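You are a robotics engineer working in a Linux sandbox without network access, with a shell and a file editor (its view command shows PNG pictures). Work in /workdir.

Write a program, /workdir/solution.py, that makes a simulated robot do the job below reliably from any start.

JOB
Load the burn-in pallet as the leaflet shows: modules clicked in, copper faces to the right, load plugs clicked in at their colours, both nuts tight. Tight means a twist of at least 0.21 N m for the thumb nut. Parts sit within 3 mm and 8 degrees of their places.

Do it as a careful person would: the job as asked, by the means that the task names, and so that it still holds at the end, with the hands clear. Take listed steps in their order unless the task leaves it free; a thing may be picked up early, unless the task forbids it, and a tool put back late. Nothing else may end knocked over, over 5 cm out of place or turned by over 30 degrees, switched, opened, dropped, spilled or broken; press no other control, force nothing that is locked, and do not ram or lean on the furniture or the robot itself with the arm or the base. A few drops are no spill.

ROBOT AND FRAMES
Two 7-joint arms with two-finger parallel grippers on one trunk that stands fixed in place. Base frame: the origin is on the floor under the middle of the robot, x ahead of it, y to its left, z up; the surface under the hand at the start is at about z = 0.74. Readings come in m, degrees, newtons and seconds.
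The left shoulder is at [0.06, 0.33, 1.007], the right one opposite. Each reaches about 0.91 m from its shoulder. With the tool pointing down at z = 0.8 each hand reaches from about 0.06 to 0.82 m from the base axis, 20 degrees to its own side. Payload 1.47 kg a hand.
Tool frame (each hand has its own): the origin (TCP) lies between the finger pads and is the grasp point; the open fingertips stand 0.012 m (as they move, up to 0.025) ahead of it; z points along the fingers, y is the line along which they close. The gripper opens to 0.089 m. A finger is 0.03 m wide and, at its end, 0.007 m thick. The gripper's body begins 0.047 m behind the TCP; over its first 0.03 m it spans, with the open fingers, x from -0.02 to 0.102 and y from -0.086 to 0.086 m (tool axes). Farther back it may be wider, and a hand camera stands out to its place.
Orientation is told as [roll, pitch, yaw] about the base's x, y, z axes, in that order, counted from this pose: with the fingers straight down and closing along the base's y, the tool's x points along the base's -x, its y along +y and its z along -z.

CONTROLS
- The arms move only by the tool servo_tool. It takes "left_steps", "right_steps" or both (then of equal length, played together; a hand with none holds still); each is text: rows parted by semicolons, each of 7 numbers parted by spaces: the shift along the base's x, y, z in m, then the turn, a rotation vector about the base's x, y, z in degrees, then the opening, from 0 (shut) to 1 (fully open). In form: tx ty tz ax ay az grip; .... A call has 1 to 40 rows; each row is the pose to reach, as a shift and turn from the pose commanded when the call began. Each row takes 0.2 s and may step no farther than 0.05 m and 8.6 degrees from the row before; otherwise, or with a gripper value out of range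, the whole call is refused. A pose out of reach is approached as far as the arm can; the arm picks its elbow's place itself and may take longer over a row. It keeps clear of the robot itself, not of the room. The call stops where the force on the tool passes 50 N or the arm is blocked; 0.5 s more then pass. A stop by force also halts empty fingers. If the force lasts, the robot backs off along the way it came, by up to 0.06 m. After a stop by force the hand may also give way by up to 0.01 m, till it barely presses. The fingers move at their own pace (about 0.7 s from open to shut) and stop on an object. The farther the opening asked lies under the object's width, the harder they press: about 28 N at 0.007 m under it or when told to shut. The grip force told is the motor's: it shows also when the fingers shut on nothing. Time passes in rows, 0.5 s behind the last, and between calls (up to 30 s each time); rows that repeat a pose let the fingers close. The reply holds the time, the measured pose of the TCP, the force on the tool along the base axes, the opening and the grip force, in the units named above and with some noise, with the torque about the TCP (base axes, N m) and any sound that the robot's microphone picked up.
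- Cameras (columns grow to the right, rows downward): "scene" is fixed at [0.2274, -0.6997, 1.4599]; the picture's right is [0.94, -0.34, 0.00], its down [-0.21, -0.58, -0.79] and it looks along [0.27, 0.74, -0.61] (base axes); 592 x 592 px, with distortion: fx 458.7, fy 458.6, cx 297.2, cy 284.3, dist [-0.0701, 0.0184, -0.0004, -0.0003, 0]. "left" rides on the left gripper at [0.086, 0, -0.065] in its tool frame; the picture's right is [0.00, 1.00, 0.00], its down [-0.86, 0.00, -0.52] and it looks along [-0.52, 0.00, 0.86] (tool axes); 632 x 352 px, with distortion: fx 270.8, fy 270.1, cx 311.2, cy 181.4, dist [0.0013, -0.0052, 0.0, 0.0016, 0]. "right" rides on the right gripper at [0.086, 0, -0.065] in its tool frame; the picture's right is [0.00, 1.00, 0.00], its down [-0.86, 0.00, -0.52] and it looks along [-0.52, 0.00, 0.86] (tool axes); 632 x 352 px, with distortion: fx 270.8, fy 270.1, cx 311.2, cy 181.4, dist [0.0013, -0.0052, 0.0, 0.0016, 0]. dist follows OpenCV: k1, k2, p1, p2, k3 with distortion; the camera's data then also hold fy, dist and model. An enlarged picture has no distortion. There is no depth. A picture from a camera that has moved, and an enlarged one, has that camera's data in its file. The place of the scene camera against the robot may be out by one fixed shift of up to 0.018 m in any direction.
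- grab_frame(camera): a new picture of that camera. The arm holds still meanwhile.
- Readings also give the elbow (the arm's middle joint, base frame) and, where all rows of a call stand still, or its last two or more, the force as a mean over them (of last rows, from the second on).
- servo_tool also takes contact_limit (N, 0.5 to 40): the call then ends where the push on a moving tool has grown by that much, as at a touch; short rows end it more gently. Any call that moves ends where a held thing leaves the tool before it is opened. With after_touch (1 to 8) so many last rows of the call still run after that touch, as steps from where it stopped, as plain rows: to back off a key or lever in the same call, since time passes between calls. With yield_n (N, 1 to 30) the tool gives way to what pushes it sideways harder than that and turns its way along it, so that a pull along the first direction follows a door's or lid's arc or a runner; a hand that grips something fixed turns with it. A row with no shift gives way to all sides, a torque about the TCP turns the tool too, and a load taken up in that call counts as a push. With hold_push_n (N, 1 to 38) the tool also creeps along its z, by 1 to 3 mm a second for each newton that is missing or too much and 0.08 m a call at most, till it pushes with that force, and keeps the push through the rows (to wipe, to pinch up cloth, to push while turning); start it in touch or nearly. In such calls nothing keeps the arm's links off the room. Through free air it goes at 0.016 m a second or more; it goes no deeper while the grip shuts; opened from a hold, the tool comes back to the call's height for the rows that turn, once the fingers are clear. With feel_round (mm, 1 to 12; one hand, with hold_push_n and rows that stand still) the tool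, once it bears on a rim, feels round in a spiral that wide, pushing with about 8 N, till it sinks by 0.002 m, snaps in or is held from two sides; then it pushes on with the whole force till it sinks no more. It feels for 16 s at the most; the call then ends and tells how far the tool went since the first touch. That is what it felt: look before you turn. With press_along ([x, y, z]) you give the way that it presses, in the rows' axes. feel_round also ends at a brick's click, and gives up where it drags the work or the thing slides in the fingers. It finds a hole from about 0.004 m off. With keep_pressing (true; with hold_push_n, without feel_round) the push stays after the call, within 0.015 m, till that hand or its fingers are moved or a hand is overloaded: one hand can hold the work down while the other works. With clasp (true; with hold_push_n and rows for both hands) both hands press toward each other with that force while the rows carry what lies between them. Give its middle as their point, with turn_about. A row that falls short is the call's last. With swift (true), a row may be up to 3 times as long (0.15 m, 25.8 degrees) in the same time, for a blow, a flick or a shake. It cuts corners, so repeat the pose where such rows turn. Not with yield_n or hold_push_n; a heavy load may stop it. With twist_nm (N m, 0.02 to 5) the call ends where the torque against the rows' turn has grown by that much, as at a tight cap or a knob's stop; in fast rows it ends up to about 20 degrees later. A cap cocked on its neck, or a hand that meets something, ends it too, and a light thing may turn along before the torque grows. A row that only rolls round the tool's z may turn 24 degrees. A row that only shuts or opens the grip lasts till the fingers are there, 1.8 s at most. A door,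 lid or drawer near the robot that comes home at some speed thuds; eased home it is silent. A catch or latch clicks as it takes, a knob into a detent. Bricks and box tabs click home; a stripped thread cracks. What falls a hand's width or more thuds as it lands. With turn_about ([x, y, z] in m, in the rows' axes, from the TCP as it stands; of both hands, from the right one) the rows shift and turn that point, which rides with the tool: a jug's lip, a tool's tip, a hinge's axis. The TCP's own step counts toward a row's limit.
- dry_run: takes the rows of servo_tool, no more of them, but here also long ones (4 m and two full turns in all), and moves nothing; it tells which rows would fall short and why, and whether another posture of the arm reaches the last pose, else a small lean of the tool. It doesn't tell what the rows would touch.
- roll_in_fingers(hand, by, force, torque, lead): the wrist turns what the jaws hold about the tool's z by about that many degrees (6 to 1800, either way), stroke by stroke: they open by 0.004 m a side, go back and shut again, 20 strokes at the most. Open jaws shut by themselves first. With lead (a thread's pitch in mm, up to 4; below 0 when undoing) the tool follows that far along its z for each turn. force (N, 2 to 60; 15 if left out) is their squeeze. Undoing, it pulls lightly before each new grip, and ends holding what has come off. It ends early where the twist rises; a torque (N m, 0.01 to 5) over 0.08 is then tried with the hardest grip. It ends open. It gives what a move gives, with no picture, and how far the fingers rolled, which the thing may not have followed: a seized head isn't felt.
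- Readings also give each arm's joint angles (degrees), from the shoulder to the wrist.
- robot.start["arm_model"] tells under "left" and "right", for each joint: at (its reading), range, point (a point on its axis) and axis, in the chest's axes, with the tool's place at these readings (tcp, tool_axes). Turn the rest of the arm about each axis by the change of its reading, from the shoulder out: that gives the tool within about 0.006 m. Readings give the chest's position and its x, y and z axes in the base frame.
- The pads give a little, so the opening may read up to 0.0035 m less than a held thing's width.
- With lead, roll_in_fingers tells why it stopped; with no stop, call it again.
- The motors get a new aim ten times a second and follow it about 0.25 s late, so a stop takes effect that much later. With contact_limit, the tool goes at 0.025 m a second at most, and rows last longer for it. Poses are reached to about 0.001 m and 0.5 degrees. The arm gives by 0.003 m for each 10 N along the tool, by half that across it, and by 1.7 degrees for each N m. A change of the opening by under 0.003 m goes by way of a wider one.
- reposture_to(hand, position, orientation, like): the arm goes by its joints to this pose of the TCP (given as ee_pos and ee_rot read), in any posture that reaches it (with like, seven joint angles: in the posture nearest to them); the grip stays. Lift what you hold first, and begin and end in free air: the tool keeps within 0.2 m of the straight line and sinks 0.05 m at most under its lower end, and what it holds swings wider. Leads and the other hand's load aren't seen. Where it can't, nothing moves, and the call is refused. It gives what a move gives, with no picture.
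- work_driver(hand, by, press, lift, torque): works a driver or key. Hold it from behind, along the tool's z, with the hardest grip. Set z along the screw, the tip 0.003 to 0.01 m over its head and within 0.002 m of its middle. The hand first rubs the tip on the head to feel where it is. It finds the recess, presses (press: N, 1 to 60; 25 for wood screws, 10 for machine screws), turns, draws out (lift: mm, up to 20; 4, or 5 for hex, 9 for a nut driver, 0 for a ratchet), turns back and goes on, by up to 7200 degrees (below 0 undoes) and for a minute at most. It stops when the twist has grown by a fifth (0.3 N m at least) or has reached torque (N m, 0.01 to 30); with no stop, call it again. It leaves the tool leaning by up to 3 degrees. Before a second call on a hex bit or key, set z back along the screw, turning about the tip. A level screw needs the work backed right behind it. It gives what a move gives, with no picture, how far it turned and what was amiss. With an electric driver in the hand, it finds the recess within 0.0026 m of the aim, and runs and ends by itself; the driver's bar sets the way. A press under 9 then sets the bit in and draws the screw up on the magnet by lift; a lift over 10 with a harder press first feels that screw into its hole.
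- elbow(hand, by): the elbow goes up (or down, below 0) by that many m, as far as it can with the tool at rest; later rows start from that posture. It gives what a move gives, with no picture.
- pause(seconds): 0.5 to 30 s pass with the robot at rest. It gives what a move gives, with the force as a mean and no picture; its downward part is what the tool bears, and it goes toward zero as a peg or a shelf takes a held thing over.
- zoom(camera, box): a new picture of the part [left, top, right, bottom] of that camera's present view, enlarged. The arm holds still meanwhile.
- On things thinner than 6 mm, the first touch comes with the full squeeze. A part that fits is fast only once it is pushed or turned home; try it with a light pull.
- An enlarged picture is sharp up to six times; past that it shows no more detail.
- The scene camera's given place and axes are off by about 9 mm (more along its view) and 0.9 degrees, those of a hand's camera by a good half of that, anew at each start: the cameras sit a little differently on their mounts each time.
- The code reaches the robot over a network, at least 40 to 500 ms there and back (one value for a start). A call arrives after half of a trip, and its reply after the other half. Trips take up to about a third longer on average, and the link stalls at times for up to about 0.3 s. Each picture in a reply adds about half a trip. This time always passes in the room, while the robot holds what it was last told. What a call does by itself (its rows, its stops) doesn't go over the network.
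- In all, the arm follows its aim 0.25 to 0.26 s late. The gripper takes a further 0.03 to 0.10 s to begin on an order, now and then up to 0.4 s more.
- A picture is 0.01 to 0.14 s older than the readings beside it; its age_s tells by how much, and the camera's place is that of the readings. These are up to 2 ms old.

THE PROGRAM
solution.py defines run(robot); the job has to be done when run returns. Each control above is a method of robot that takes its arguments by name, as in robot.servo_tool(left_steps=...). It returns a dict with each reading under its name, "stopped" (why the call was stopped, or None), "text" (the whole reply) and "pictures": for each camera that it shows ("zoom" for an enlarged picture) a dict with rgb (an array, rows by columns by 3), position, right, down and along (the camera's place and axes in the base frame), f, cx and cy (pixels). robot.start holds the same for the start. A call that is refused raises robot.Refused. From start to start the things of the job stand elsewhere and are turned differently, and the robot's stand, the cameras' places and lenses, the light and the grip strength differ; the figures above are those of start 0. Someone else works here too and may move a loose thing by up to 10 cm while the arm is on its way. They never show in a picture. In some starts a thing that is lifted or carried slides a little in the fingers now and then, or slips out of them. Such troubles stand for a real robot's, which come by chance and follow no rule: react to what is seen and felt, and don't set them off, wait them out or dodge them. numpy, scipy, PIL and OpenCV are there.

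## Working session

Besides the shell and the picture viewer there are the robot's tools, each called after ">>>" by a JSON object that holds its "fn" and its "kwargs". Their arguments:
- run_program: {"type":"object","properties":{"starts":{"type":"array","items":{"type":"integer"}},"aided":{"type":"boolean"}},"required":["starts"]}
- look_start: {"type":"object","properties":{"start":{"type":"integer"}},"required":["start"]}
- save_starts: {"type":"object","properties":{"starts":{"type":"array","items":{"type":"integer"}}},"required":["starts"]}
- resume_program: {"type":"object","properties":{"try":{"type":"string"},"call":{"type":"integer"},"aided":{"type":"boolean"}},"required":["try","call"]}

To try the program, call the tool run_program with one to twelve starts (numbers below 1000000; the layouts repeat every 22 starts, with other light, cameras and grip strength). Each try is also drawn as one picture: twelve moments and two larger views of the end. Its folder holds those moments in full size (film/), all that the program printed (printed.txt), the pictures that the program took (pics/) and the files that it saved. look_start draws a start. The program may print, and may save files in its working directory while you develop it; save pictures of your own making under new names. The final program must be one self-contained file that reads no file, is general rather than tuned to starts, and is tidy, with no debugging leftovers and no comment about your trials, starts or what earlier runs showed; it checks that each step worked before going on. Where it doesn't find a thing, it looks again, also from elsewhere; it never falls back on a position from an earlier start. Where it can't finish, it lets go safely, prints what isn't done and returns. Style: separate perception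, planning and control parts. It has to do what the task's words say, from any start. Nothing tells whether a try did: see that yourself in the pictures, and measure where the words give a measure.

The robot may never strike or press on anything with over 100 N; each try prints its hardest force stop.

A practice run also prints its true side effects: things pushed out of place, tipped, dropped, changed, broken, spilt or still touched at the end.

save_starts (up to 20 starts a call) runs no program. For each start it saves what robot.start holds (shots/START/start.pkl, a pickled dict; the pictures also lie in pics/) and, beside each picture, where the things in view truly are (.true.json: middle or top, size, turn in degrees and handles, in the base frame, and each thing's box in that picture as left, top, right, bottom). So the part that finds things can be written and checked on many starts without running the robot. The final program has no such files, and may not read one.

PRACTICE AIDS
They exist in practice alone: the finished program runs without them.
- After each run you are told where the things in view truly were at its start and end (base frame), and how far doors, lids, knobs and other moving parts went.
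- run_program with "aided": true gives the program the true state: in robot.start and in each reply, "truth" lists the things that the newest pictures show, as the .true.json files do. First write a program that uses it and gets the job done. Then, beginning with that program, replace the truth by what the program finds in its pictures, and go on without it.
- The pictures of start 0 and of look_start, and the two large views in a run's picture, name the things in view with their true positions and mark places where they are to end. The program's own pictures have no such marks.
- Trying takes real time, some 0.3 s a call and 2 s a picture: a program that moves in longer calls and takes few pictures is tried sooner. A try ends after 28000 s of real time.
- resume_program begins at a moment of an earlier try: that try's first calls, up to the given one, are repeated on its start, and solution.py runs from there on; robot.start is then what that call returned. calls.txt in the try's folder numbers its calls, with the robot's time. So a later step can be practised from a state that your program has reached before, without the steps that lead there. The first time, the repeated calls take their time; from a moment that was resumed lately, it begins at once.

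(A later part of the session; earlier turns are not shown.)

```bash
cd /workdir && cat src/35_hunt.py src/54_scout.py
```

```text
# =============================================================================
# Perception: finding a part that has landed in any pose
# =============================================================================

SIGHTS = unit([point for point in grid(range(-4, 5), repeat=3) if np.abs(point).max() == 4])
QUARTER_TURNS = Rotation.create_group("O").as_matrix()
FIRST_SAMPLES = 24000
EDGE_BINS = 16
SAME_PLACE = 0.03
# How far from its place an edge still counts (px), the poses kept, the changes tried on each, and their size (mm).
HUNT_ROUNDS = ((9, 400, 16, 6), (9, 300, 16, 5), (8, 200, 20, 4), (7, 160, 24, 4), (6, 140, 24, 3), (5, 120, 24, 3),
               (4, 80, 32, 2.5), (4, 60, 32, 2), (3, 50, 40, 1.5), (3, 40, 40, 1), (2, 32, 40, 1), (2, 32, 40, 0.6))


def thinned(values, count):
    return values[np.linspace(0, len(values) - 1, count).astype(int)]


@lru_cache
def aspects_of(kind):
    """What shows of a part along each line of sight: edge points, tangents, spots (about its middle) and their tones."""
    aspects = []
    for eye in kind.middle + SIGHTS * (0.2 + 2 * kind.shape.radius):
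        points, tangents, _, _, faint = kind.shape.edges_from(eye)
        spots, tones = kind.shape.spots_from(eye)
        if not len(spots):
            spots, tones = kind.middle[None], kind.shape.tones[:1]
        aspects.append((thinned(points[~faint] - kind.middle, 40), thinned(tangents[~faint], 40), thinned(spots - kind.middle, 12),
                        np.searchsorted(np.unique(kind.shape.tones), thinned(tones, 12))))
    return [np.array(column) for column in zip(*aspects)]


def distances_to(masks, shown):
    """For each pixel the distance to each of some masks; not a number where the view shows nothing."""
    distances = np.dstack([cv2.distanceTransform(np.uint8(~(mask & shown)), cv2.DIST_L2, 3) for mask in masks])
    return np.where(shown[..., None], distances, np.nan)


class Hunt:
    """Tries a great many poses of a part on some views, and improves the best of them round by round.

    The part has to lie between two reliefs: clear of the lower one, and in touch with the upper one.
    Poses are kept as arrays of rotations and middles.
    """

    def __init__(self, kind, colour, views, lower, upper, floor):
        self.kind, self.views, self.reliefs, self.floor = kind, views, (lower, upper), floor
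        self.random, self.to_tones, self.to_edges = np.random.default_rng(0), [], []
        bins = np.exp(2j * np.pi * np.arange(EDGE_BINS) / EDGE_BINS)
        for view in views:
            shown, hsv = np.pad(~view.fingers[2:-2, 2:-2], 2), view.hsv
            self.to_tones.append(distances_to([has_tone(hsv, own_tone(tone, colour)) for tone in np.unique(kind.shape.tones)], shown))
            edges, directions = view.edge_pixels, edge_directions(view.smooth)
            self.to_edges.append(distances_to([edges & (np.abs(np.angle(directions / way)) < 0.6) for way in bins], shown))

    def tinted_points(self, chart):
        """Points over a chart, clear of the known things, that have the part's colours from all sides."""
        places = chart.points().reshape(-1, 2)
        points = np.vstack([np.insert(places, 2, self.floor + height, axis=1) for height in np.arange(0.005, 0.13, 0.006)])
        lower, upper = (FINE_CHART.lookup(relief, points) + self.floor for relief in self.reliefs)
        points = points[(points[:, 2] > lower + 0.002) & (points[:, 2] < upper + 0.05)]
        distances = np.array([view.lookup(to_tones.min(axis=2), points) for view, to_tones in zip(self.views, self.to_tones)])
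        return points[(distances < 1).sum(axis=0) - 2 * (distances >= 1).sum(axis=0) >= 2]

    def scores(self, R, middles, reach):
        """How near the edges and colours of each pose lie to those of the views."""
        total, turned = 0.0, R.transpose(0, 2, 1)
        for view, to_edges, to_tones in zip(self.views, self.to_edges, self.to_tones):
            sights = (np.einsum("kij,ki->kj", R, view.pose.p - middles) @ SIGHTS.T).argmax(axis=1)
            points, tangents, spots, tones = (column[sights] for column in aspects_of(self.kind))
            points, spots = points @ turned + middles[:, None], spots @ turned + middles[:, None]
            bins = np.int32(np.round(np.angle(view.across(points, tangents @ turned)) / np.pi * EDGE_BINS)) % EDGE_BINS
            for distances in (to_edges[(*view.cells(points), bins)], to_tones[(*view.cells(spots), tones)]):
                total += np.nan_to_num(np.maximum(1 - distances / reach, 0), nan=0.5).mean(axis=1)
        return total

    def grounded(self, R, middles):
        """The middles of poses, raised or lowered until the part lies between the reliefs."""
        outline = thinned(self.kind.shape.edges[:, :3], 40) - self.kind.middle
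        points = np.vstack([outline, outline[::4] / 3]) @ R.transpose(0, 2, 1) + middles[:, None]
        least, most = ((FINE_CHART.lookup(relief, points) + self.floor - points[..., 2]).max(axis=1) for relief in self.reliefs)
        return middles + np.clip(0.0, least - MM, most + MM)[:, None] * Z_AXIS

    def changed(self, R, middles, size):
        """Each pose after a random change: a shift, and a turn about the vertical, any turn, or a quarter turn."""
        count, radii = len(R), np.linalg.norm(np.cross(self.kind.corners[:, None] - self.kind.middle, np.eye(3)), axis=2).max(axis=0)
        turns = self.random.normal(size=(count, 3)) * size / radii
        way = self.random.random(count)[:, None]
        turns = np.where(way < 0.35, R[:, 2] * self.random.normal(size=(count, 1)) * size / radii.max(), turns)
        quarters = np.where(way[..., None] > 0.85, self.random.choice(QUARTER_TURNS, count), np.eye(3))
        R = R @ Rotation.from_rotvec(turns).as_matrix() @ quarters
        return R, self.grounded(R, middles + self.random.normal(size=(count, 3)) * size * 0.7)

    def best(self, scores, middles, count):
        """The best poses, with room left for those at other places."""
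        order = np.argsort(-scores)
        places = np.unique(np.round(middles[order, :2] / 0.04), axis=0, return_inverse=True)[1].ravel()
        ranks = np.zeros(len(order))
        for place in range(places.max() + 1):
            ranks[places == place] = np.arange((places == place).sum())
        return order[ranks < count / 4][:count]

    def likely_poses(self, chart):
        seeds = self.tinted_points(chart)
        if not len(seeds):
            return []
        yaws = Rotation.from_rotvec(np.outer(self.random.uniform(0, 2 * np.pi, FIRST_SAMPLES // 2), Z_AXIS)).as_matrix()
        R = np.vstack([yaws @ self.random.choice(self.kind.rests, len(yaws)), Rotation.random(len(yaws), self.random).as_matrix()])
        middles = self.grounded(R, self.random.choice(seeds, len(R)) + self.random.normal(size=(len(R), 3)) * 0.003)
        scores = self.scores(R, middles, HUNT_ROUNDS[0][0])
        for reach, count, changes, size in HUNT_ROUNDS:
            kept = self.best(scores, middles, count)
            samples = self.changed(np.repeat(R[kept], changes, axis=0), np.repeat(middles[kept], changes, axis=0), size * MM)
            samples[0][::changes], samples[1][::changes] = R[kept], middles[kept]
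            scores = self.scores(*samples, reach)
            kept = scores.reshape(-1, changes).argmax(axis=1) + np.arange(0, len(scores), changes)
            R, middles, scores = samples[0][kept], samples[1][kept], scores[kept]
        return [Pose(middles[k] - R[k] @ self.kind.middle, R[k]) for k in self.best(scores, middles, 16)]


def fit_freely(kind, pose, views, covers):
    """The nearby pose, turned and shifted in any way, that best fits the pictures."""
    spin = 0 if kind.is_round else 4
    return fit_shape(kind.shape, pose, views, slack((0.003,) * 3, (4, 4, spin), pose.R), (3, 2, 1.5, 1, 1), covers)


def best_guesses(guesses, least):
    """The things among some guesses (merit, thing) that have more than a least merit: one for each place, the best first."""
    things = []
    for merit, thing in sorted(guesses, key=lambda guess: -guess[0]):
        if merit > least and all(np.linalg.norm(thing.middle - other.middle) > SAME_PLACE for other in things):
            things.append(thing)
    return things
# =============================================================================
# Control: looking
# =============================================================================

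WELL_CALIBRATED, WORTH_A_LOOK, HUNT_CAUTION = 0.6, 0.45, 0.07
LOOK_DISTANCE, LOOK_REACH, CLOSE_REACH = 0.26, 0.17, 0.04


class Scout:
    """Takes the cameras round and keeps the state of the bench true."""

    def __init__(self, mover):
        self.mover, self.variants = mover, itertools.count()

    @property
    def bench(self):
        return self.mover.bench

    def sweep(self, hand):
        arm, views = self.mover.use(hand), []
        arm.opening = 0.0
        for pose in sweep_poses(hand):
            arm.follow(swing_path(hand, arm.target, arm.joints[6], pose) + [pose, pose])
            views.append(arm.look())
        return views

    def survey(self):
        """Find the pallet, calibrate both cameras on it, and find all else."""
        for _ in range(3):
            sweeps = {hand: self.sweep(hand) for hand in SHOULDER}
            for views in sweeps.values():
                balance_white(views)
            views = sum(sweeps.values(), [])
            pallet, close_views = self.calibrate(sweeps, guess_pallet(views, ROUGH_FLOOR))
            if pallet:
                self.mover.bench = Bench(pallet, read_labels(pallet, views + close_views))
                self.bench.map_surface(views)
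                self.bench.search(views)
                self.bench.map_clutter(views)
                self.bench.map_foreign(PARTS)
                return
        raise Stuck("the pallet was not found")

    def calibrate(self, sweeps, guesses):
        """The pallet's pose and the views taken of it, once both cameras agree on it."""
        fits, views = {}, []
        for hand in reversed(sweeps):
            self.mover.use(hand).camera.shift[:] = 0.0
            close = [self.mover.look_from(pose) for pose in calibration_poses(hand, guesses[0])]
            fits[hand], support = calibrate(guesses, close, sweeps[hand])
            if support < WELL_CALIBRATED:
                return None, []
            guesses, views = [fits[hand]], views + close
        if farthest_move(PALLET, *fits.values()) > 0.005:
            return None, []
        pallet = Pose.toward(*fits.values(), 0.5)
        for hand, fit in fits.items():
            self.mover.arms[hand].camera.shift[:] = pallet.p - fit.p
        return pallet, views

    def look_round(self, point, count=3):
        """Views of a point from several sides, by the hand that holds a load or else the nearer one."""
        mover = self.mover
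        if not mover.load:
            distances = {hand: np.linalg.norm(point - SHOULDER[hand]) - 0.08 * (arm is mover.arm)
                         for hand, arm in mover.arms.items()}
            mover.use(min(distances, key=distances.get)).opening = 0.0
        point = np.array([*point[:2], self.bench.floor + 0.02])
        poses = viewpoints(mover.arm.hand, point, LOOK_DISTANCE, count, next(self.variants), *mover.surroundings())
        return [mover.look_from(pose) for pose in poses]

    def refresh(self, point, kind):
        """Look again at all that lies round a point, and hunt there for the missing parts of a kind."""
        views = self.look_round(point)
        if not self.bench.follow_pallet(views):
            self.find_pallet()
        self.bench.update(views, point[:2] - LOOK_REACH, point[:2] + LOOK_REACH)
        for colour in self.bench.lacking(kind):
            for guess in best_guesses(self.bench.hunt(kind, colour, views, point, LOOK_REACH), WORTH_A_LOOK)[:2]:
                if self.follow_up(guess, views):
                    break

    def follow_up(self, guess, views):
        """Look at a guess from more sides, and take the part in if it is there; True if it is."""
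        views = self.look_round(guess.middle) + self.bench.views_of(guess.middle, views, 2)
        found = best_guesses(self.bench.hunt(guess.kind, guess.colour, views, guess.middle, CLOSE_REACH), guess.kind.sure + HUNT_CAUTION)
        if found:
            self.bench.take_in(found[0], views)
        return bool(found)

    def find_pallet(self):
        for _ in range(2):
            if self.bench.find_pallet(self.look_round(self.bench.pallet.middle)):
                return
        raise Stuck("the pallet was not found again")

    def searches(self, kind, colour):
        """Search for a part step by step: all over the bench, at the best guesses, and wherever something may hide it."""
        views = sum((self.sweep(hand) for hand in SHOULDER), [])
        yield self.bench.update(views, *AREA)
        for guess in best_guesses(self.bench.hunt_everywhere(kind, colour, views), DOUBTFUL)[:5]:
            yield self.follow_up(guess, views)
        halves = [self.bench.pallet.pose(side * 0.085 * X_AXIS) for side in SIDES]
        for spot in halves + self.bench.unknown_spots(LOOK_REACH * 0.7):
            yield self.refresh(spot, kind)

    def find(self, kind, colour):
        """Search until one more part of a kind and colour is known; the second time with less caution."""
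        lacking = self.bench.lacking(kind).count(colour)
        for _ in range(2):
            if any(self.bench.lacking(kind).count(colour) < lacking for _ in self.searches(kind, colour)):
                return
            self.bench.misses.clear()
            self.bench.map_foreign([kind])
        raise Stuck(f"the missing {Thing(kind, Pose(), colour)} was not found")

    def sight(self, thing, views):
        """Refit a thing to views."""
        if not self.bench.confirm(thing, views, shift=0.008, degrees=8.0):
            raise Mishap(f"the {thing} is not where it was", thing.middle)

    def sees(self, thing):
        """Whether a thing shows where it is believed to be, from here or else from other sides."""
        return self.bench.shows(thing, [self.mover.arm.look()]) or self.bench.shows(thing, self.look_round(thing.middle))
```

```bash
cd /workdir && cat src/36_bench.py; cat dev/r.py
```

```text
# =============================================================================
# Perception: the state of the bench
# =============================================================================

ROUGH_FLOOR = 0.74
CHART, FINE_CHART = Chart(*AREA, 0.002), Chart(*AREA, 0.001)
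CLUTTER_LEVELS = np.arange(0.0, 0.081, 0.01)
LEAFLET_SLOPE, LEAFLET_TOP, LEAFLET_SKEW = 1.74, 0.27, 0.035
DOUBTFUL, PALLET_IN_PLACE = 0.35, 0.5
FLAT_BONUS, FOREIGN_PENALTY, MISS_PENALTY = 0.12, 0.18, 0.04


class Bench:
    """Where the known things are, and how high everything else stands above the bench."""

    def __init__(self, pallet, sockets):
        self.floor, self.sockets = pallet.p[2], sockets
        self.pallet = Thing(PALLET, pallet)
        self.things = [self.pallet]
        self.surface, self.foreign = np.zeros(CHART.shape, bool), {}
        self.leaflets, self.clutter = np.zeros((2, *CHART.shape), np.float32)
        self.failed_reaches, self.misses = [], []

    def of_kind(self, kind):
        return [thing for thing in self.things if thing.kind is kind]

    def loose(self, kind, colour=""):
        return [thing for thing in self.of_kind(kind) if thing.holder is not self.pallet and thing.colour == colour]

    def seated(self, *kinds):
        return [thing for thing in self.things if thing.kind in kinds and thing.holder is self.pallet]

    def empty_seats(self, kind):
        taken = [self.pallet.pose.inverse()(thing.middle)[0] / MM for thing in self.seated(kind)]
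        return [x for x in FITTINGS[kind].xs if all(abs(x - other) > 10 for other in taken)]

    def lacking(self, kind):
        """One entry for each thing of a kind that is not known: its colour, if it has one."""
        if kind is PLUG:
            return [colour for colour in COLOURS if all(thing.colour != colour for thing in self.things)]
        return [""] * (PARTS.get(kind, 1) - len(self.of_kind(kind)))

    def has_room_for(self, thing, rivals):
        return thing.colour in self.lacking(thing.kind) and not any(map(thing.overlaps, rivals))

    def is_on_pallet(self, thing):
        return (np.abs(self.pallet.pose.inverse()(thing.corners)[:, :2]) / MM < PALLET.high[:2]).all(axis=1).any()

    def is_in_seat(self, thing):
        kind, fitting, pose = thing.kind, FITTINGS[thing.kind], self.pallet.pose.inverse() * thing.pose
        offsets = [pose(kind.middle) - fitting.seat(x)(kind.middle) for x in self.empty_seats(kind)]
        near = any(np.hypot(x, y) < 0.003 and -0.003 - fitting.thread * MM < z < 0.0025 for x, y, z in offsets)
        return near and min(twin.gap(Pose())[1] for twin in kind.twin_poses(pose)) < 9

    def put(self, thing, pose):
        """Note a thing's new pose, and that of all it holds."""
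        for held in self.things:
            if held.holder is thing:
                held.pose = pose * thing.pose.inverse() * held.pose
        thing.pose = pose

    def forget(self, thing):
        self.things = [other for other in self.things if thing not in (other, other.holder)]

    @cached_property
    def leaflet_covers(self):
        """Steps of boxes that lie inside the leaflets."""
        boxes = []
        for level in np.arange(0.02, LEAFLET_TOP, 0.02):
            for row, column, rows, columns, _ in cv2.connectedComponentsWithStats(np.uint8(self.leaflets.T >= level))[2][1:]:
                low, high = CHART.places([(row, column), (row + rows, column + columns)])
                boxes.append(((low[0] + LEAFLET_SKEW / 2, low[1], self.floor), (*high, self.floor + level)))
        return [(Pose(), np.array(boxes))]

    def covers(self, thing):
        """What may hide a thing from a camera."""
        near = [other for other in self.things if other is not thing
                and np.linalg.norm(other.middle - thing.middle) < 0.06 + other.kind.shape.radius + thing.kind.shape.radius]
        return [(other.pose, other.kind.shape.solids) for other in near] + self.leaflet_covers

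    def views_of(self, point, views, count=4):
        return views_of(point, views, count, self.leaflet_covers)

    def likeness(self, thing, views):
        """How well the edges and colours in the views bear a thing out."""
        shape, covers = thing.kind.shape, self.covers(thing)
        match = edge_support(shape, thing.pose, views, covers) * tone_support(shape, thing.pose, views, covers, thing.colour)
        return match * min(0.5 + 0.25 * len(views_of(thing.middle, views, 2)), 1.0)

    def relief(self, margin, without=(), clutter=True):
        """The height above the bench of whatever stands at each cell of the fine chart, grown by a margin."""
        pieces = [thing.pose(piece) for thing in self.things if thing not in without for piece in thing.kind.pieces]
        heights = np.zeros(FINE_CHART.shape, np.float32)
        for corners in sorted(pieces, key=lambda corners: corners[:, 2].max()):
            FINE_CHART.draw(heights, corners, corners[:, 2].max() - self.floor + margin, margin)
        rest = cv2.dilate(np.maximum(self.leaflets, self.clutter * clutter), disc(margin / CHART.cell))
        return np.maximum(heights, cv2.resize(rest + margin * (rest > 0), FINE_CHART.shape[::-1]))

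    def free_spots(self, without):
        """For each cell of the chart, how far the bare bench reaches around it."""
        bare = self.surface & (self.relief(0.0, without)[::2, ::2] == 0)
        return cv2.distanceTransform(np.uint8(bare), cv2.DIST_L2, 5) * CHART.cell

    def map_surface(self, views):
        """Find how far the bench reaches, and the leaflets that lean on it."""
        bare = np.any([CHART.marked(view, has_tone(view.hsv, "bench") & view.clear, self.floor) for view in views], axis=0)
        rows, columns = (np.flatnonzero(bare.sum(axis=axis) * CHART.cell > 0.25) for axis in (1, 0))
        self.surface[rows[0]:rows[-1], columns[0]:columns[-1]] = True
        white = sum(np.int32(CHART.marked(view, has_tone(view.hsv, "white") & view.clear, self.floor)) for view in views)
        seen = sum(np.int32(CHART.marked(view, view.clear, self.floor)) for view in views)
        paper = np.uint8((2 * white >= seen) & (seen > 0) & self.surface & ~bare & (self.relief(0.0)[::2, ::2] == 0))
        for outline in cv2.findContours(cv2.morphologyEx(paper, cv2.MORPH_OPEN, disc(1)), cv2.RETR_EXTERNAL, 1)[0]:
            if min(cv2.minAreaRect(outline)[1]) * CHART.cell > 0.04 and outline[:, 0, 1].max() > rows[-1] - 10:
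                card = cv2.fillConvexPoly(np.zeros(CHART.shape, np.uint8), cv2.convexHull(outline), 1)
                card[outline[:, 0, 1].min() + int(LEAFLET_SKEW / CHART.cell):] = 0
                behind_foot = np.cumsum(np.maximum.accumulate(card, axis=0), axis=0, dtype=np.float32) * CHART.cell
                self.leaflets = np.maximum(self.leaflets, np.minimum(LEAFLET_SLOPE * behind_foot, LEAFLET_TOP))

    def unexplained(self, view, relief):
        """The pixels of a view that show neither the bare bench nor anything in a relief."""
        pixels = np.dstack(np.meshgrid(*(np.arange(2, count, 4) for count in view.size)))
        known = ~CHART.lookup(self.surface, view.lift(pixels, self.floor))
        for height in np.arange(0.002, min(LEAFLET_TOP, view.pose.p[2] - self.floor), 0.006):
            known |= FINE_CHART.lookup(relief, view.lift(pixels, self.floor + height)) > height
        known = cv2.resize(np.uint8(known), tuple(view.size), interpolation=cv2.INTER_NEAREST) > 0
        return view.clear & ~known & ~has_tone(view.hsv, "bench")

    def map_clutter(self, views):
        """Carve out the things that belong to no known kind, where the views show the bench."""
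        relief = self.relief(0.005, clutter=False)
        masks = [(view, has_tone(view.hsv, "bench") & view.clear, self.unexplained(view, relief)) for view in views]
        standing = np.any([CHART.marked(view, odd, self.floor) for view, _, odd in masks], axis=0)
        heights = np.zeros(CHART.shape, np.float32)
        for level in CLUTTER_LEVELS:
            standing &= ~np.any([CHART.marked(view, bare, self.floor + level) for view, bare, _ in masks], axis=0)
            standing = cv2.morphologyEx(np.uint8(standing), cv2.MORPH_OPEN, disc(1)) > 0
            heights[standing] = level + CLUTTER_LEVELS[1]
        seen = sum(np.int32(CHART.marked(view, view.clear, self.floor)) for view in views)
        self.clutter = np.where(seen >= 2, heights, np.maximum(heights, self.clutter))

    def map_foreign(self, kinds):
        """Note where parts are unlikely to turn up: off the bench, on a leaflet or, unless one is missing now, among the clutter."""
        outside = ~ndimage.binary_erosion(self.surface, iterations=5) | (self.leaflets > 0)
        cluttered = cv2.dilate(self.clutter, disc(0.04 / CHART.cell)) > 0
        self.foreign.update({kind: outside if self.lacking(kind) else outside | cluttered for kind in kinds})

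    def unknown_spots(self, reach):
        """Points round which all the clutter lies, the highest share of it first."""
        left, spots = np.float32(self.clutter > 0), []
        while left.sum() * CHART.cell ** 2 > 2e-4:
            share = cv2.blur(left, (int(reach / CHART.cell),) * 2) * left
            spots.append(np.array([*CHART.places(np.unravel_index(share.argmax(), share.shape)), self.floor]))
            left[np.linalg.norm(CHART.points() - spots[-1][:2], axis=2) < reach] = 0.0
        return spots

    def shows(self, thing, views):
        """Whether the views show a thing where it is believed to be."""
        return refit(thing.kind, thing.pose, views, self.covers(thing), 0.002, 2.0)[1] > DOUBTFUL

    def confirm(self, thing, views, shift=0.004, degrees=4.0):
        """Refit a thing to the views; False if they show that it is no longer there."""
        pose, match = refit(thing.kind, thing.pose, views, self.covers(thing), shift, degrees)
        if match > DOUBTFUL:
            self.put(thing, right_way_round(thing.kind, pose, views, self.covers(thing)))
        return match > DOUBTFUL

    def follow_pallet(self, views):
        """Refit the pallet, as far as the views show it; False if they show that it has gone."""
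        pallet, covers = self.pallet, self.covers(self.pallet)
        if sum(scan.count for scan in scan_edges(PALLET.shape, pallet.pose, views, MM, covers)) < 60:
            return True
        pose = fit_shape(PALLET.shape, pallet.pose, views, slack((0.001, 0.001, 0), (0, 0, 0.2)), covers=covers)
        if edge_support(PALLET.shape, pose, views, covers) < PALLET_IN_PLACE:
            return self.confirm(pallet, views, 0.01, 4.0)
        self.put(pallet, pose)
        return True

    def find_pallet(self, views):
        """Find the pallet after it has been moved; False if the views do not show it."""
        before = self.pallet.pose
        self.put(self.pallet, min(guess_pallet(views, self.floor), key=lambda pose: pose.gap(before)[1]))
        if not self.confirm(self.pallet, views, 0.016, 4.0):
            self.put(self.pallet, before)
            return False
        return True

    def update(self, views, low, high):
        """Bring a part of the bench up to date, as far as things lie as usual."""
        for thing in list(self.things):
            near = self.views_of(thing.middle, views)
            inside = ((thing.middle[:2] > low) & (thing.middle[:2] < high)).all()
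            if inside and len(near) > 1 and self.pallet not in (thing, thing.holder) and not self.confirm(thing, near):
                self.forget(thing)
        self.search(views, low, high, caution=0.15)
        self.map_clutter(views)

    def search(self, views, low=AREA[0], high=AREA[1], caution=0.0):
        """Look for the missing things that lie as usual in a part of the bench."""
        chart = Chart(np.maximum(low, AREA[0]), np.minimum(high, AREA[1]), CHART.cell)
        points = chart.points()
        allowed = CHART.lookup(self.surface, points) & (FINE_CHART.lookup(self.relief(0.0, clutter=False), points) == 0)
        found = [(match, Thing(kind, pose)) for kind in (RACK, *PARTS) if self.lacking(kind) for pose, match
                 in detect(kind, views, chart, self.floor, allowed, len(self.lacking(kind)), self.leaflet_covers)]
        self.add(found, views, caution)
        self.add(self.racked_plugs(views), views, caution)

    def racked_plugs(self, views):
        for rack, y in grid(self.of_kind(RACK), RACK_Y):
            plug = Thing(PLUG, rack.pose * Pose(np.array([0, y, RACK_TOP]) * MM), holder=rack)
            plug.pose, match = settle_on_edges(PLUG, plug.pose, self.views_of(plug.middle, views), self.covers(plug), shift=0.002)
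            yield match, plug

    def add(self, found, views, caution):
        """Take in the likeliest of the things found, as far as they are missing and leave each other room."""
        for _, thing in sorted(found, key=lambda entry: -entry[0]):
            near = self.views_of(thing.middle, views)
            thing.pose = right_way_round(thing.kind, thing.pose, near, self.covers(thing))
            if thing.kind is PLUG:
                thing.colour = plug_colour(thing.pose, near, self.covers(thing))
            rivals = [other for other in self.things if other is not thing.holder]
            if self.has_room_for(thing, rivals) and self.likeness(thing, near) > thing.kind.sure + caution:
                self.things.append(thing)

    def misses_near(self, thing):
        """How often a part has been given up at about the place of a thing."""
        return sum(np.linalg.norm(thing.middle - miss) < SAME_PLACE for miss in self.misses)

    def merit(self, guess, views):
        """The likeness of a guess, less what speaks against its place."""
        is_foreign = CHART.lookup(self.foreign[guess.kind], guess.middle)
        return self.likeness(guess, views) - FOREIGN_PENALTY * is_foreign - MISS_PENALTY * self.misses_near(guess)

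    def hunt(self, kind, colour, views, point, reach):
        """Guesses at a missing part near a point, however it lies, each with its merit."""
        reliefs = cv2.erode(self.relief(0.0, clutter=False), disc(3)), self.relief(0.004)
        poses = Hunt(kind, colour, views, *reliefs, self.floor).likely_poses(Chart(point - reach, point + reach, 0.004))
        seats = [self.pallet.pose * FITTINGS[kind].seat(x) for x in self.empty_seats(kind)]
        poses += [seat.raised(level * MM) for seat in seats if np.abs(seat.p - point)[:2].max() < reach
                  for level in np.arange(-FITTINGS[kind].thread, 11, 4)]
        tilted = [Thing(kind, fit_freely(kind, pose, views, self.covers(Thing(kind, pose))), colour) for pose in poses]
        flat = [Thing(kind, settle_on_edges(kind, pose, views, self.covers(thing), 0.003, 4.0)[0], colour)
                for thing in tilted if (pose := kind.laid_flat(thing.pose, self.floor))]
        return [(self.merit(thing, views) + FLAT_BONUS * (thing in flat), thing)
                for thing in tilted + flat if self.has_room_for(thing, self.of_kind(kind))]

    def hunt_everywhere(self, kind, colour, views, reach=0.1):
        """Guesses at a missing part from all over the bench, each with its merit."""
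        tiles = Chart(*AREA, 2 * reach).points().reshape(-1, 2) + reach
        tiles = [np.array([*tile, self.floor]) for tile in tiles if CHART.lookup(self.surface, tile + corners_of((-reach,) * 2, (reach,) * 2)).any()]
        return [guess for tile in tiles if len(self.views_of(tile, views)) > 1
                for guess in self.hunt(kind, colour, self.views_of(tile, views), tile, reach)]

    def take_in(self, thing, views):
        """Note a part that a hunt has found. One that lies in a seat counts as loaded, unless it has to lock there."""
        if not FITTINGS[thing.kind].locks and self.is_in_seat(thing):
            thing.holder = self.pallet
        self.things.append(thing)
        self.map_clutter(views)
"""Offline access to a try's recorded calls (development)."""
from d import *
import glob,json,os
from PIL import Image
class Try:
    def __init__(s,name):
        s.dir=glob.glob('/workdir/runs/%s'%name)[0]; s.calls={}
        f=open(s.dir+'/replies.pkl','rb')
        try:
            while True: n,name,kw,r=pickle.load(f); s.calls[n]=(name,kw,r)
        except (EOFError,pickle.UnpicklingError): pass
        s.states=sorted(int(p.split('_')[-1][:-4]) for p in glob.glob(s.dir+'/state_*.pkl'))
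    def state(s,n):
        k=max([k for k in s.states if k<=n] or s.states[:1]); return pickle.load(open(s.dir+'/state_%d.pkl'%k,'rb'))
    def bench(s,n):
        D=s.state(n);th=D['things'];B=Bench(Pose(*th[0][1:3]),D['sockets']);B.floor=D['floor']
        B.surface=np.unpackbits(D['surface'])[:B.surface.size].reshape(B.surface.shape)>0
        B.leaflets,B.clutter=np.float32(D['leaflets'])/500,np.float32(D['clutter'])/500
        things=[Thing(KINDS[name],Pose(p,R),c) for name,p,R,c,h in th[1:]];B.things+=things
        for t,e in zip(things,th[1:]): t.holder=B.of_kind(KINDS[e[4]])[0] if e[4] else None
        return B
    def view(s,n):
        hand=s.calls[n][1]['camera'];d=s.state(n)['arms'][hand]
        files=sorted(glob.glob(s.dir+'/pics/*_zoom.json'),key=lambda p:int(os.path.basename(p).split('_')[0]));zs=[k for k in s.calls if s.calls[k][0]=='zoom']
        p=files[zs.index(n)+len(files)-len(zs) if zs[0]>10 else zs.index(n)];pic=json.load(open(p));pic['rgb']=np.array(Image.open(p[:-4]+'png').convert('RGB'))
        k=max(k for k in s.calls if k<n and s.calls[k][0]!='zoom')
        return View(pic,Camera(Pose(*d['mount']),d['shift'],d['gains']),s.calls[k][2][hand+'_gripper_width'])
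    def truth(s,n): return s.calls[n][2].get('truth')
def save(ims,cols=2,name='/tmp/m.png'):
    h=max(i.shape[0] for i in ims);w=max(i.shape[1] for i in ims);rows=-(-len(ims)//cols)
    out=np.zeros((h*rows,w*cols,3),np.uint8)
    for k,i in enumerate(ims): out[k//cols*h:k//cols*h+i.shape[0],k%cols*w:k%cols*w+i.shape[1]]=i
    Image.fromarray(out).save(name)
```

```bash
cd /workdir && sed -n '985,1075p' runs/031_start9903/log.txt | grep -v '^  #.*servo\|park\|follow_pallet\|look_round\|plan_next' | cut -c1-230 | tail -52; cat src/22_kinds.py | sed -n '1,200p' | grep -n "SINK" ; grep -n "def heat_sink" -A28 src/22_kinds.py
```

```text
  #588 zoom r 
  #591 zoom r 
  = hunt  heat sink at [ 593.1 -740.6  773.5] reach 0.04 views 5 -> 0.42 [ 550.1 -703.3  758.7] up [100.   0.   0.]  | 0.39 [ 598.4 -704.7  771.7] up [-97.7 -21.3  -0.7]  cpu4.1
  #593 1442s repos r n1  [ 299.8 -550.3 1060.4] [-0.1, 0.0, 145.0] F [-0.6  0.1 -0.1] w0.0 q [-43 -29   0 129   0  80  -8] 
  #595 zoom l 
  #598 zoom l 
  #601 zoom l 
  = hunt  heat sink at [568.1 183.9 778.5] reach 0.04 views 5 -> 0.63 [553.4 184.5 780.6] up [ 0.6 12.8 99.2] truth-est [ 6.6 -8.5  7.4] yaw -3.0 tilt 90 | 0.50 [584.  185.4 814.9] up [ 99.1   8.3 -10.9] truth-est [-24.   -9.4 -26
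  = take_in heat sink@P(550.0 184.8 753.8 y87.7 t7.4) seated False cpu0.5
== ADVANCE heat sink call 601 t 1457 real 1173 cpu 298
> run heat sink@P(550.0 184.8 753.8 y87.7 t7.4) Carry(carry left w41 c10.8 Stop(P(557.3 188.0 826.6 y87.8 t0.5) o50) Stop(P(448.0 -174.5 813.0 y120.0 t0.0) o57)) 104
  #604 1473s repos l n1  [ 299.7  550.4 1060.2] [-0.1, 0.3, -144.9] F [0.8 0.1 0.2] w50.4 q [-43 -30   0 129   0  80  -8] 
  #607 zoom l 
  = confirm heat sink True views 1 match 0.81 d[ 6.3 -7.7  0. ] r[ 0.  -0.  -0.1] truth-est [ 0.3 -0.7  7.4] yaw -3.0 tilt 90 cpu0.1
== ADVANCE heat sink call 607 t 1480 real 1190 cpu 299
> run heat sink@P(556.2 177.0 753.8 y87.6 t7.4) Carry(carry left w41 c10.5 Stop(P(563.1 172.3 825.6 y87.6 t0.5) o50) Stop(P(454.0 -183.5 812.0 y120.0 t0.0) o57)) 104
  #610 zoom l 
  = confirm heat sink True views 1 match 0.80 d[-0.3 -1.3  0. ] r[ 0. -0. -0.] truth-est [0.6 0.6 7.4] yaw -3.0 tilt 90 cpu0.1
  #613 zoom l 
  = squared_by_pads actual d[ 0.3  6.3 -0.2] r[-6.9 -0.1  0.1] kept d[0.3 0.  0.2] r[ 0.  -0.1  0. ] cpu0.0
> set_down Stop(P(454.0 -183.5 812.0 y120.0 t0.0) o57)
  #617 zoom l 
  = pose_in_fingers n 376 same cpu0.2
  = look_at_load heat sink truth-est [-2.7 -0.2  8.2] yaw 32.0 tilt 90 cpu0.2
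== ADVANCE heat sink call 620 t 1506 real 1215 cpu 301
> run heat sink@P(452.0 -180.0 739.7 y120.0 t0.0) Carry(fit left w41 c0.4 Stop(P(452.0 -180.0 803.0 y120.0 t0.0) o57) Stop(P(619.5 19.8 829.0 y87.0 t0.0) o57)) 104
  #623 zoom l 
  = confirm heat sink False views 1 match 0.22 d[-0.   0.2  0. ] r[ 0.   0.  -1.4] truth-est [-1.  -0.2 -7.7] yaw 131.0 tilt 90 cpu0.1
!! MISHAP the heat sink is not where it was [ 452.  -180.   766.7]
> refresh [ 452.  -180.   766.7] heat sink
  #625 1517s repos l n1  [ 300.   549.7 1059.6] [0.0, 0.0, -145.1] F [ 0.   0.7 -0.5] w56.9 q [-43 -30   0 129   0  80  -7] 
  #627 zoom r 
  #629 zoom r 
  #631 zoom r 
  = confirm thumb nut True views 3 match 0.75 d[-0.1  0.4  0. ] r[0. 0. 0.]  cpu0.0
  = confirm white load plug True views 3 match 0.56 d[-0.5 -0.9  0. ] r[-0.   0.   0.6] truth-est [0.4 0.7 0.3] yaw -160.0 tilt 90 cpu0.0
  = confirm heat sink True views 3 match 0.43 d[-3.8  1.5  0. ] r[ 0.   0.  -0.1] truth-est [ 2.8 -1.5 -7.7] yaw 131.0 tilt 90 cpu0.1
  = add: lacking [] plug:0.87
== ADVANCE heat sink call 631 t 1527 real 1229 cpu 302
> run heat sink@P(448.2 -178.5 739.7 y119.9 t0.0) Carry(fit right w41 c0.5 Stop(P(448.2 -178.5 803.0 y-60.1 t0.0) o57) Stop(P(619.3 19.3 829.0 y-93.1 t0.0) o57)) 104
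  #635 zoom r 
  = confirm heat sink False views 1 match 0.29 d[1.6 0.2 0. ] r[ 0.   0.  -0.5] truth-est [ 1.2 -1.7 -7.7] yaw 131.0 tilt 90 cpu0.1
!! MISHAP the heat sink is not where it was [ 448.2 -178.5  766.7]
> refresh [ 448.2 -178.5  766.7] heat sink
  #638 zoom r 
62:SINK = Kind("heat sink", sink_shape(), (-19, -20.4, 0), (19, 20.4, 54), (UPRIGHT, X_UP, Y_UP, INVERTED))
67:PARTS = {MODULE: 5, SINK: 5, PLUG: 5, SLEEVE: 2, BAR: 1, NUT: 2}
```

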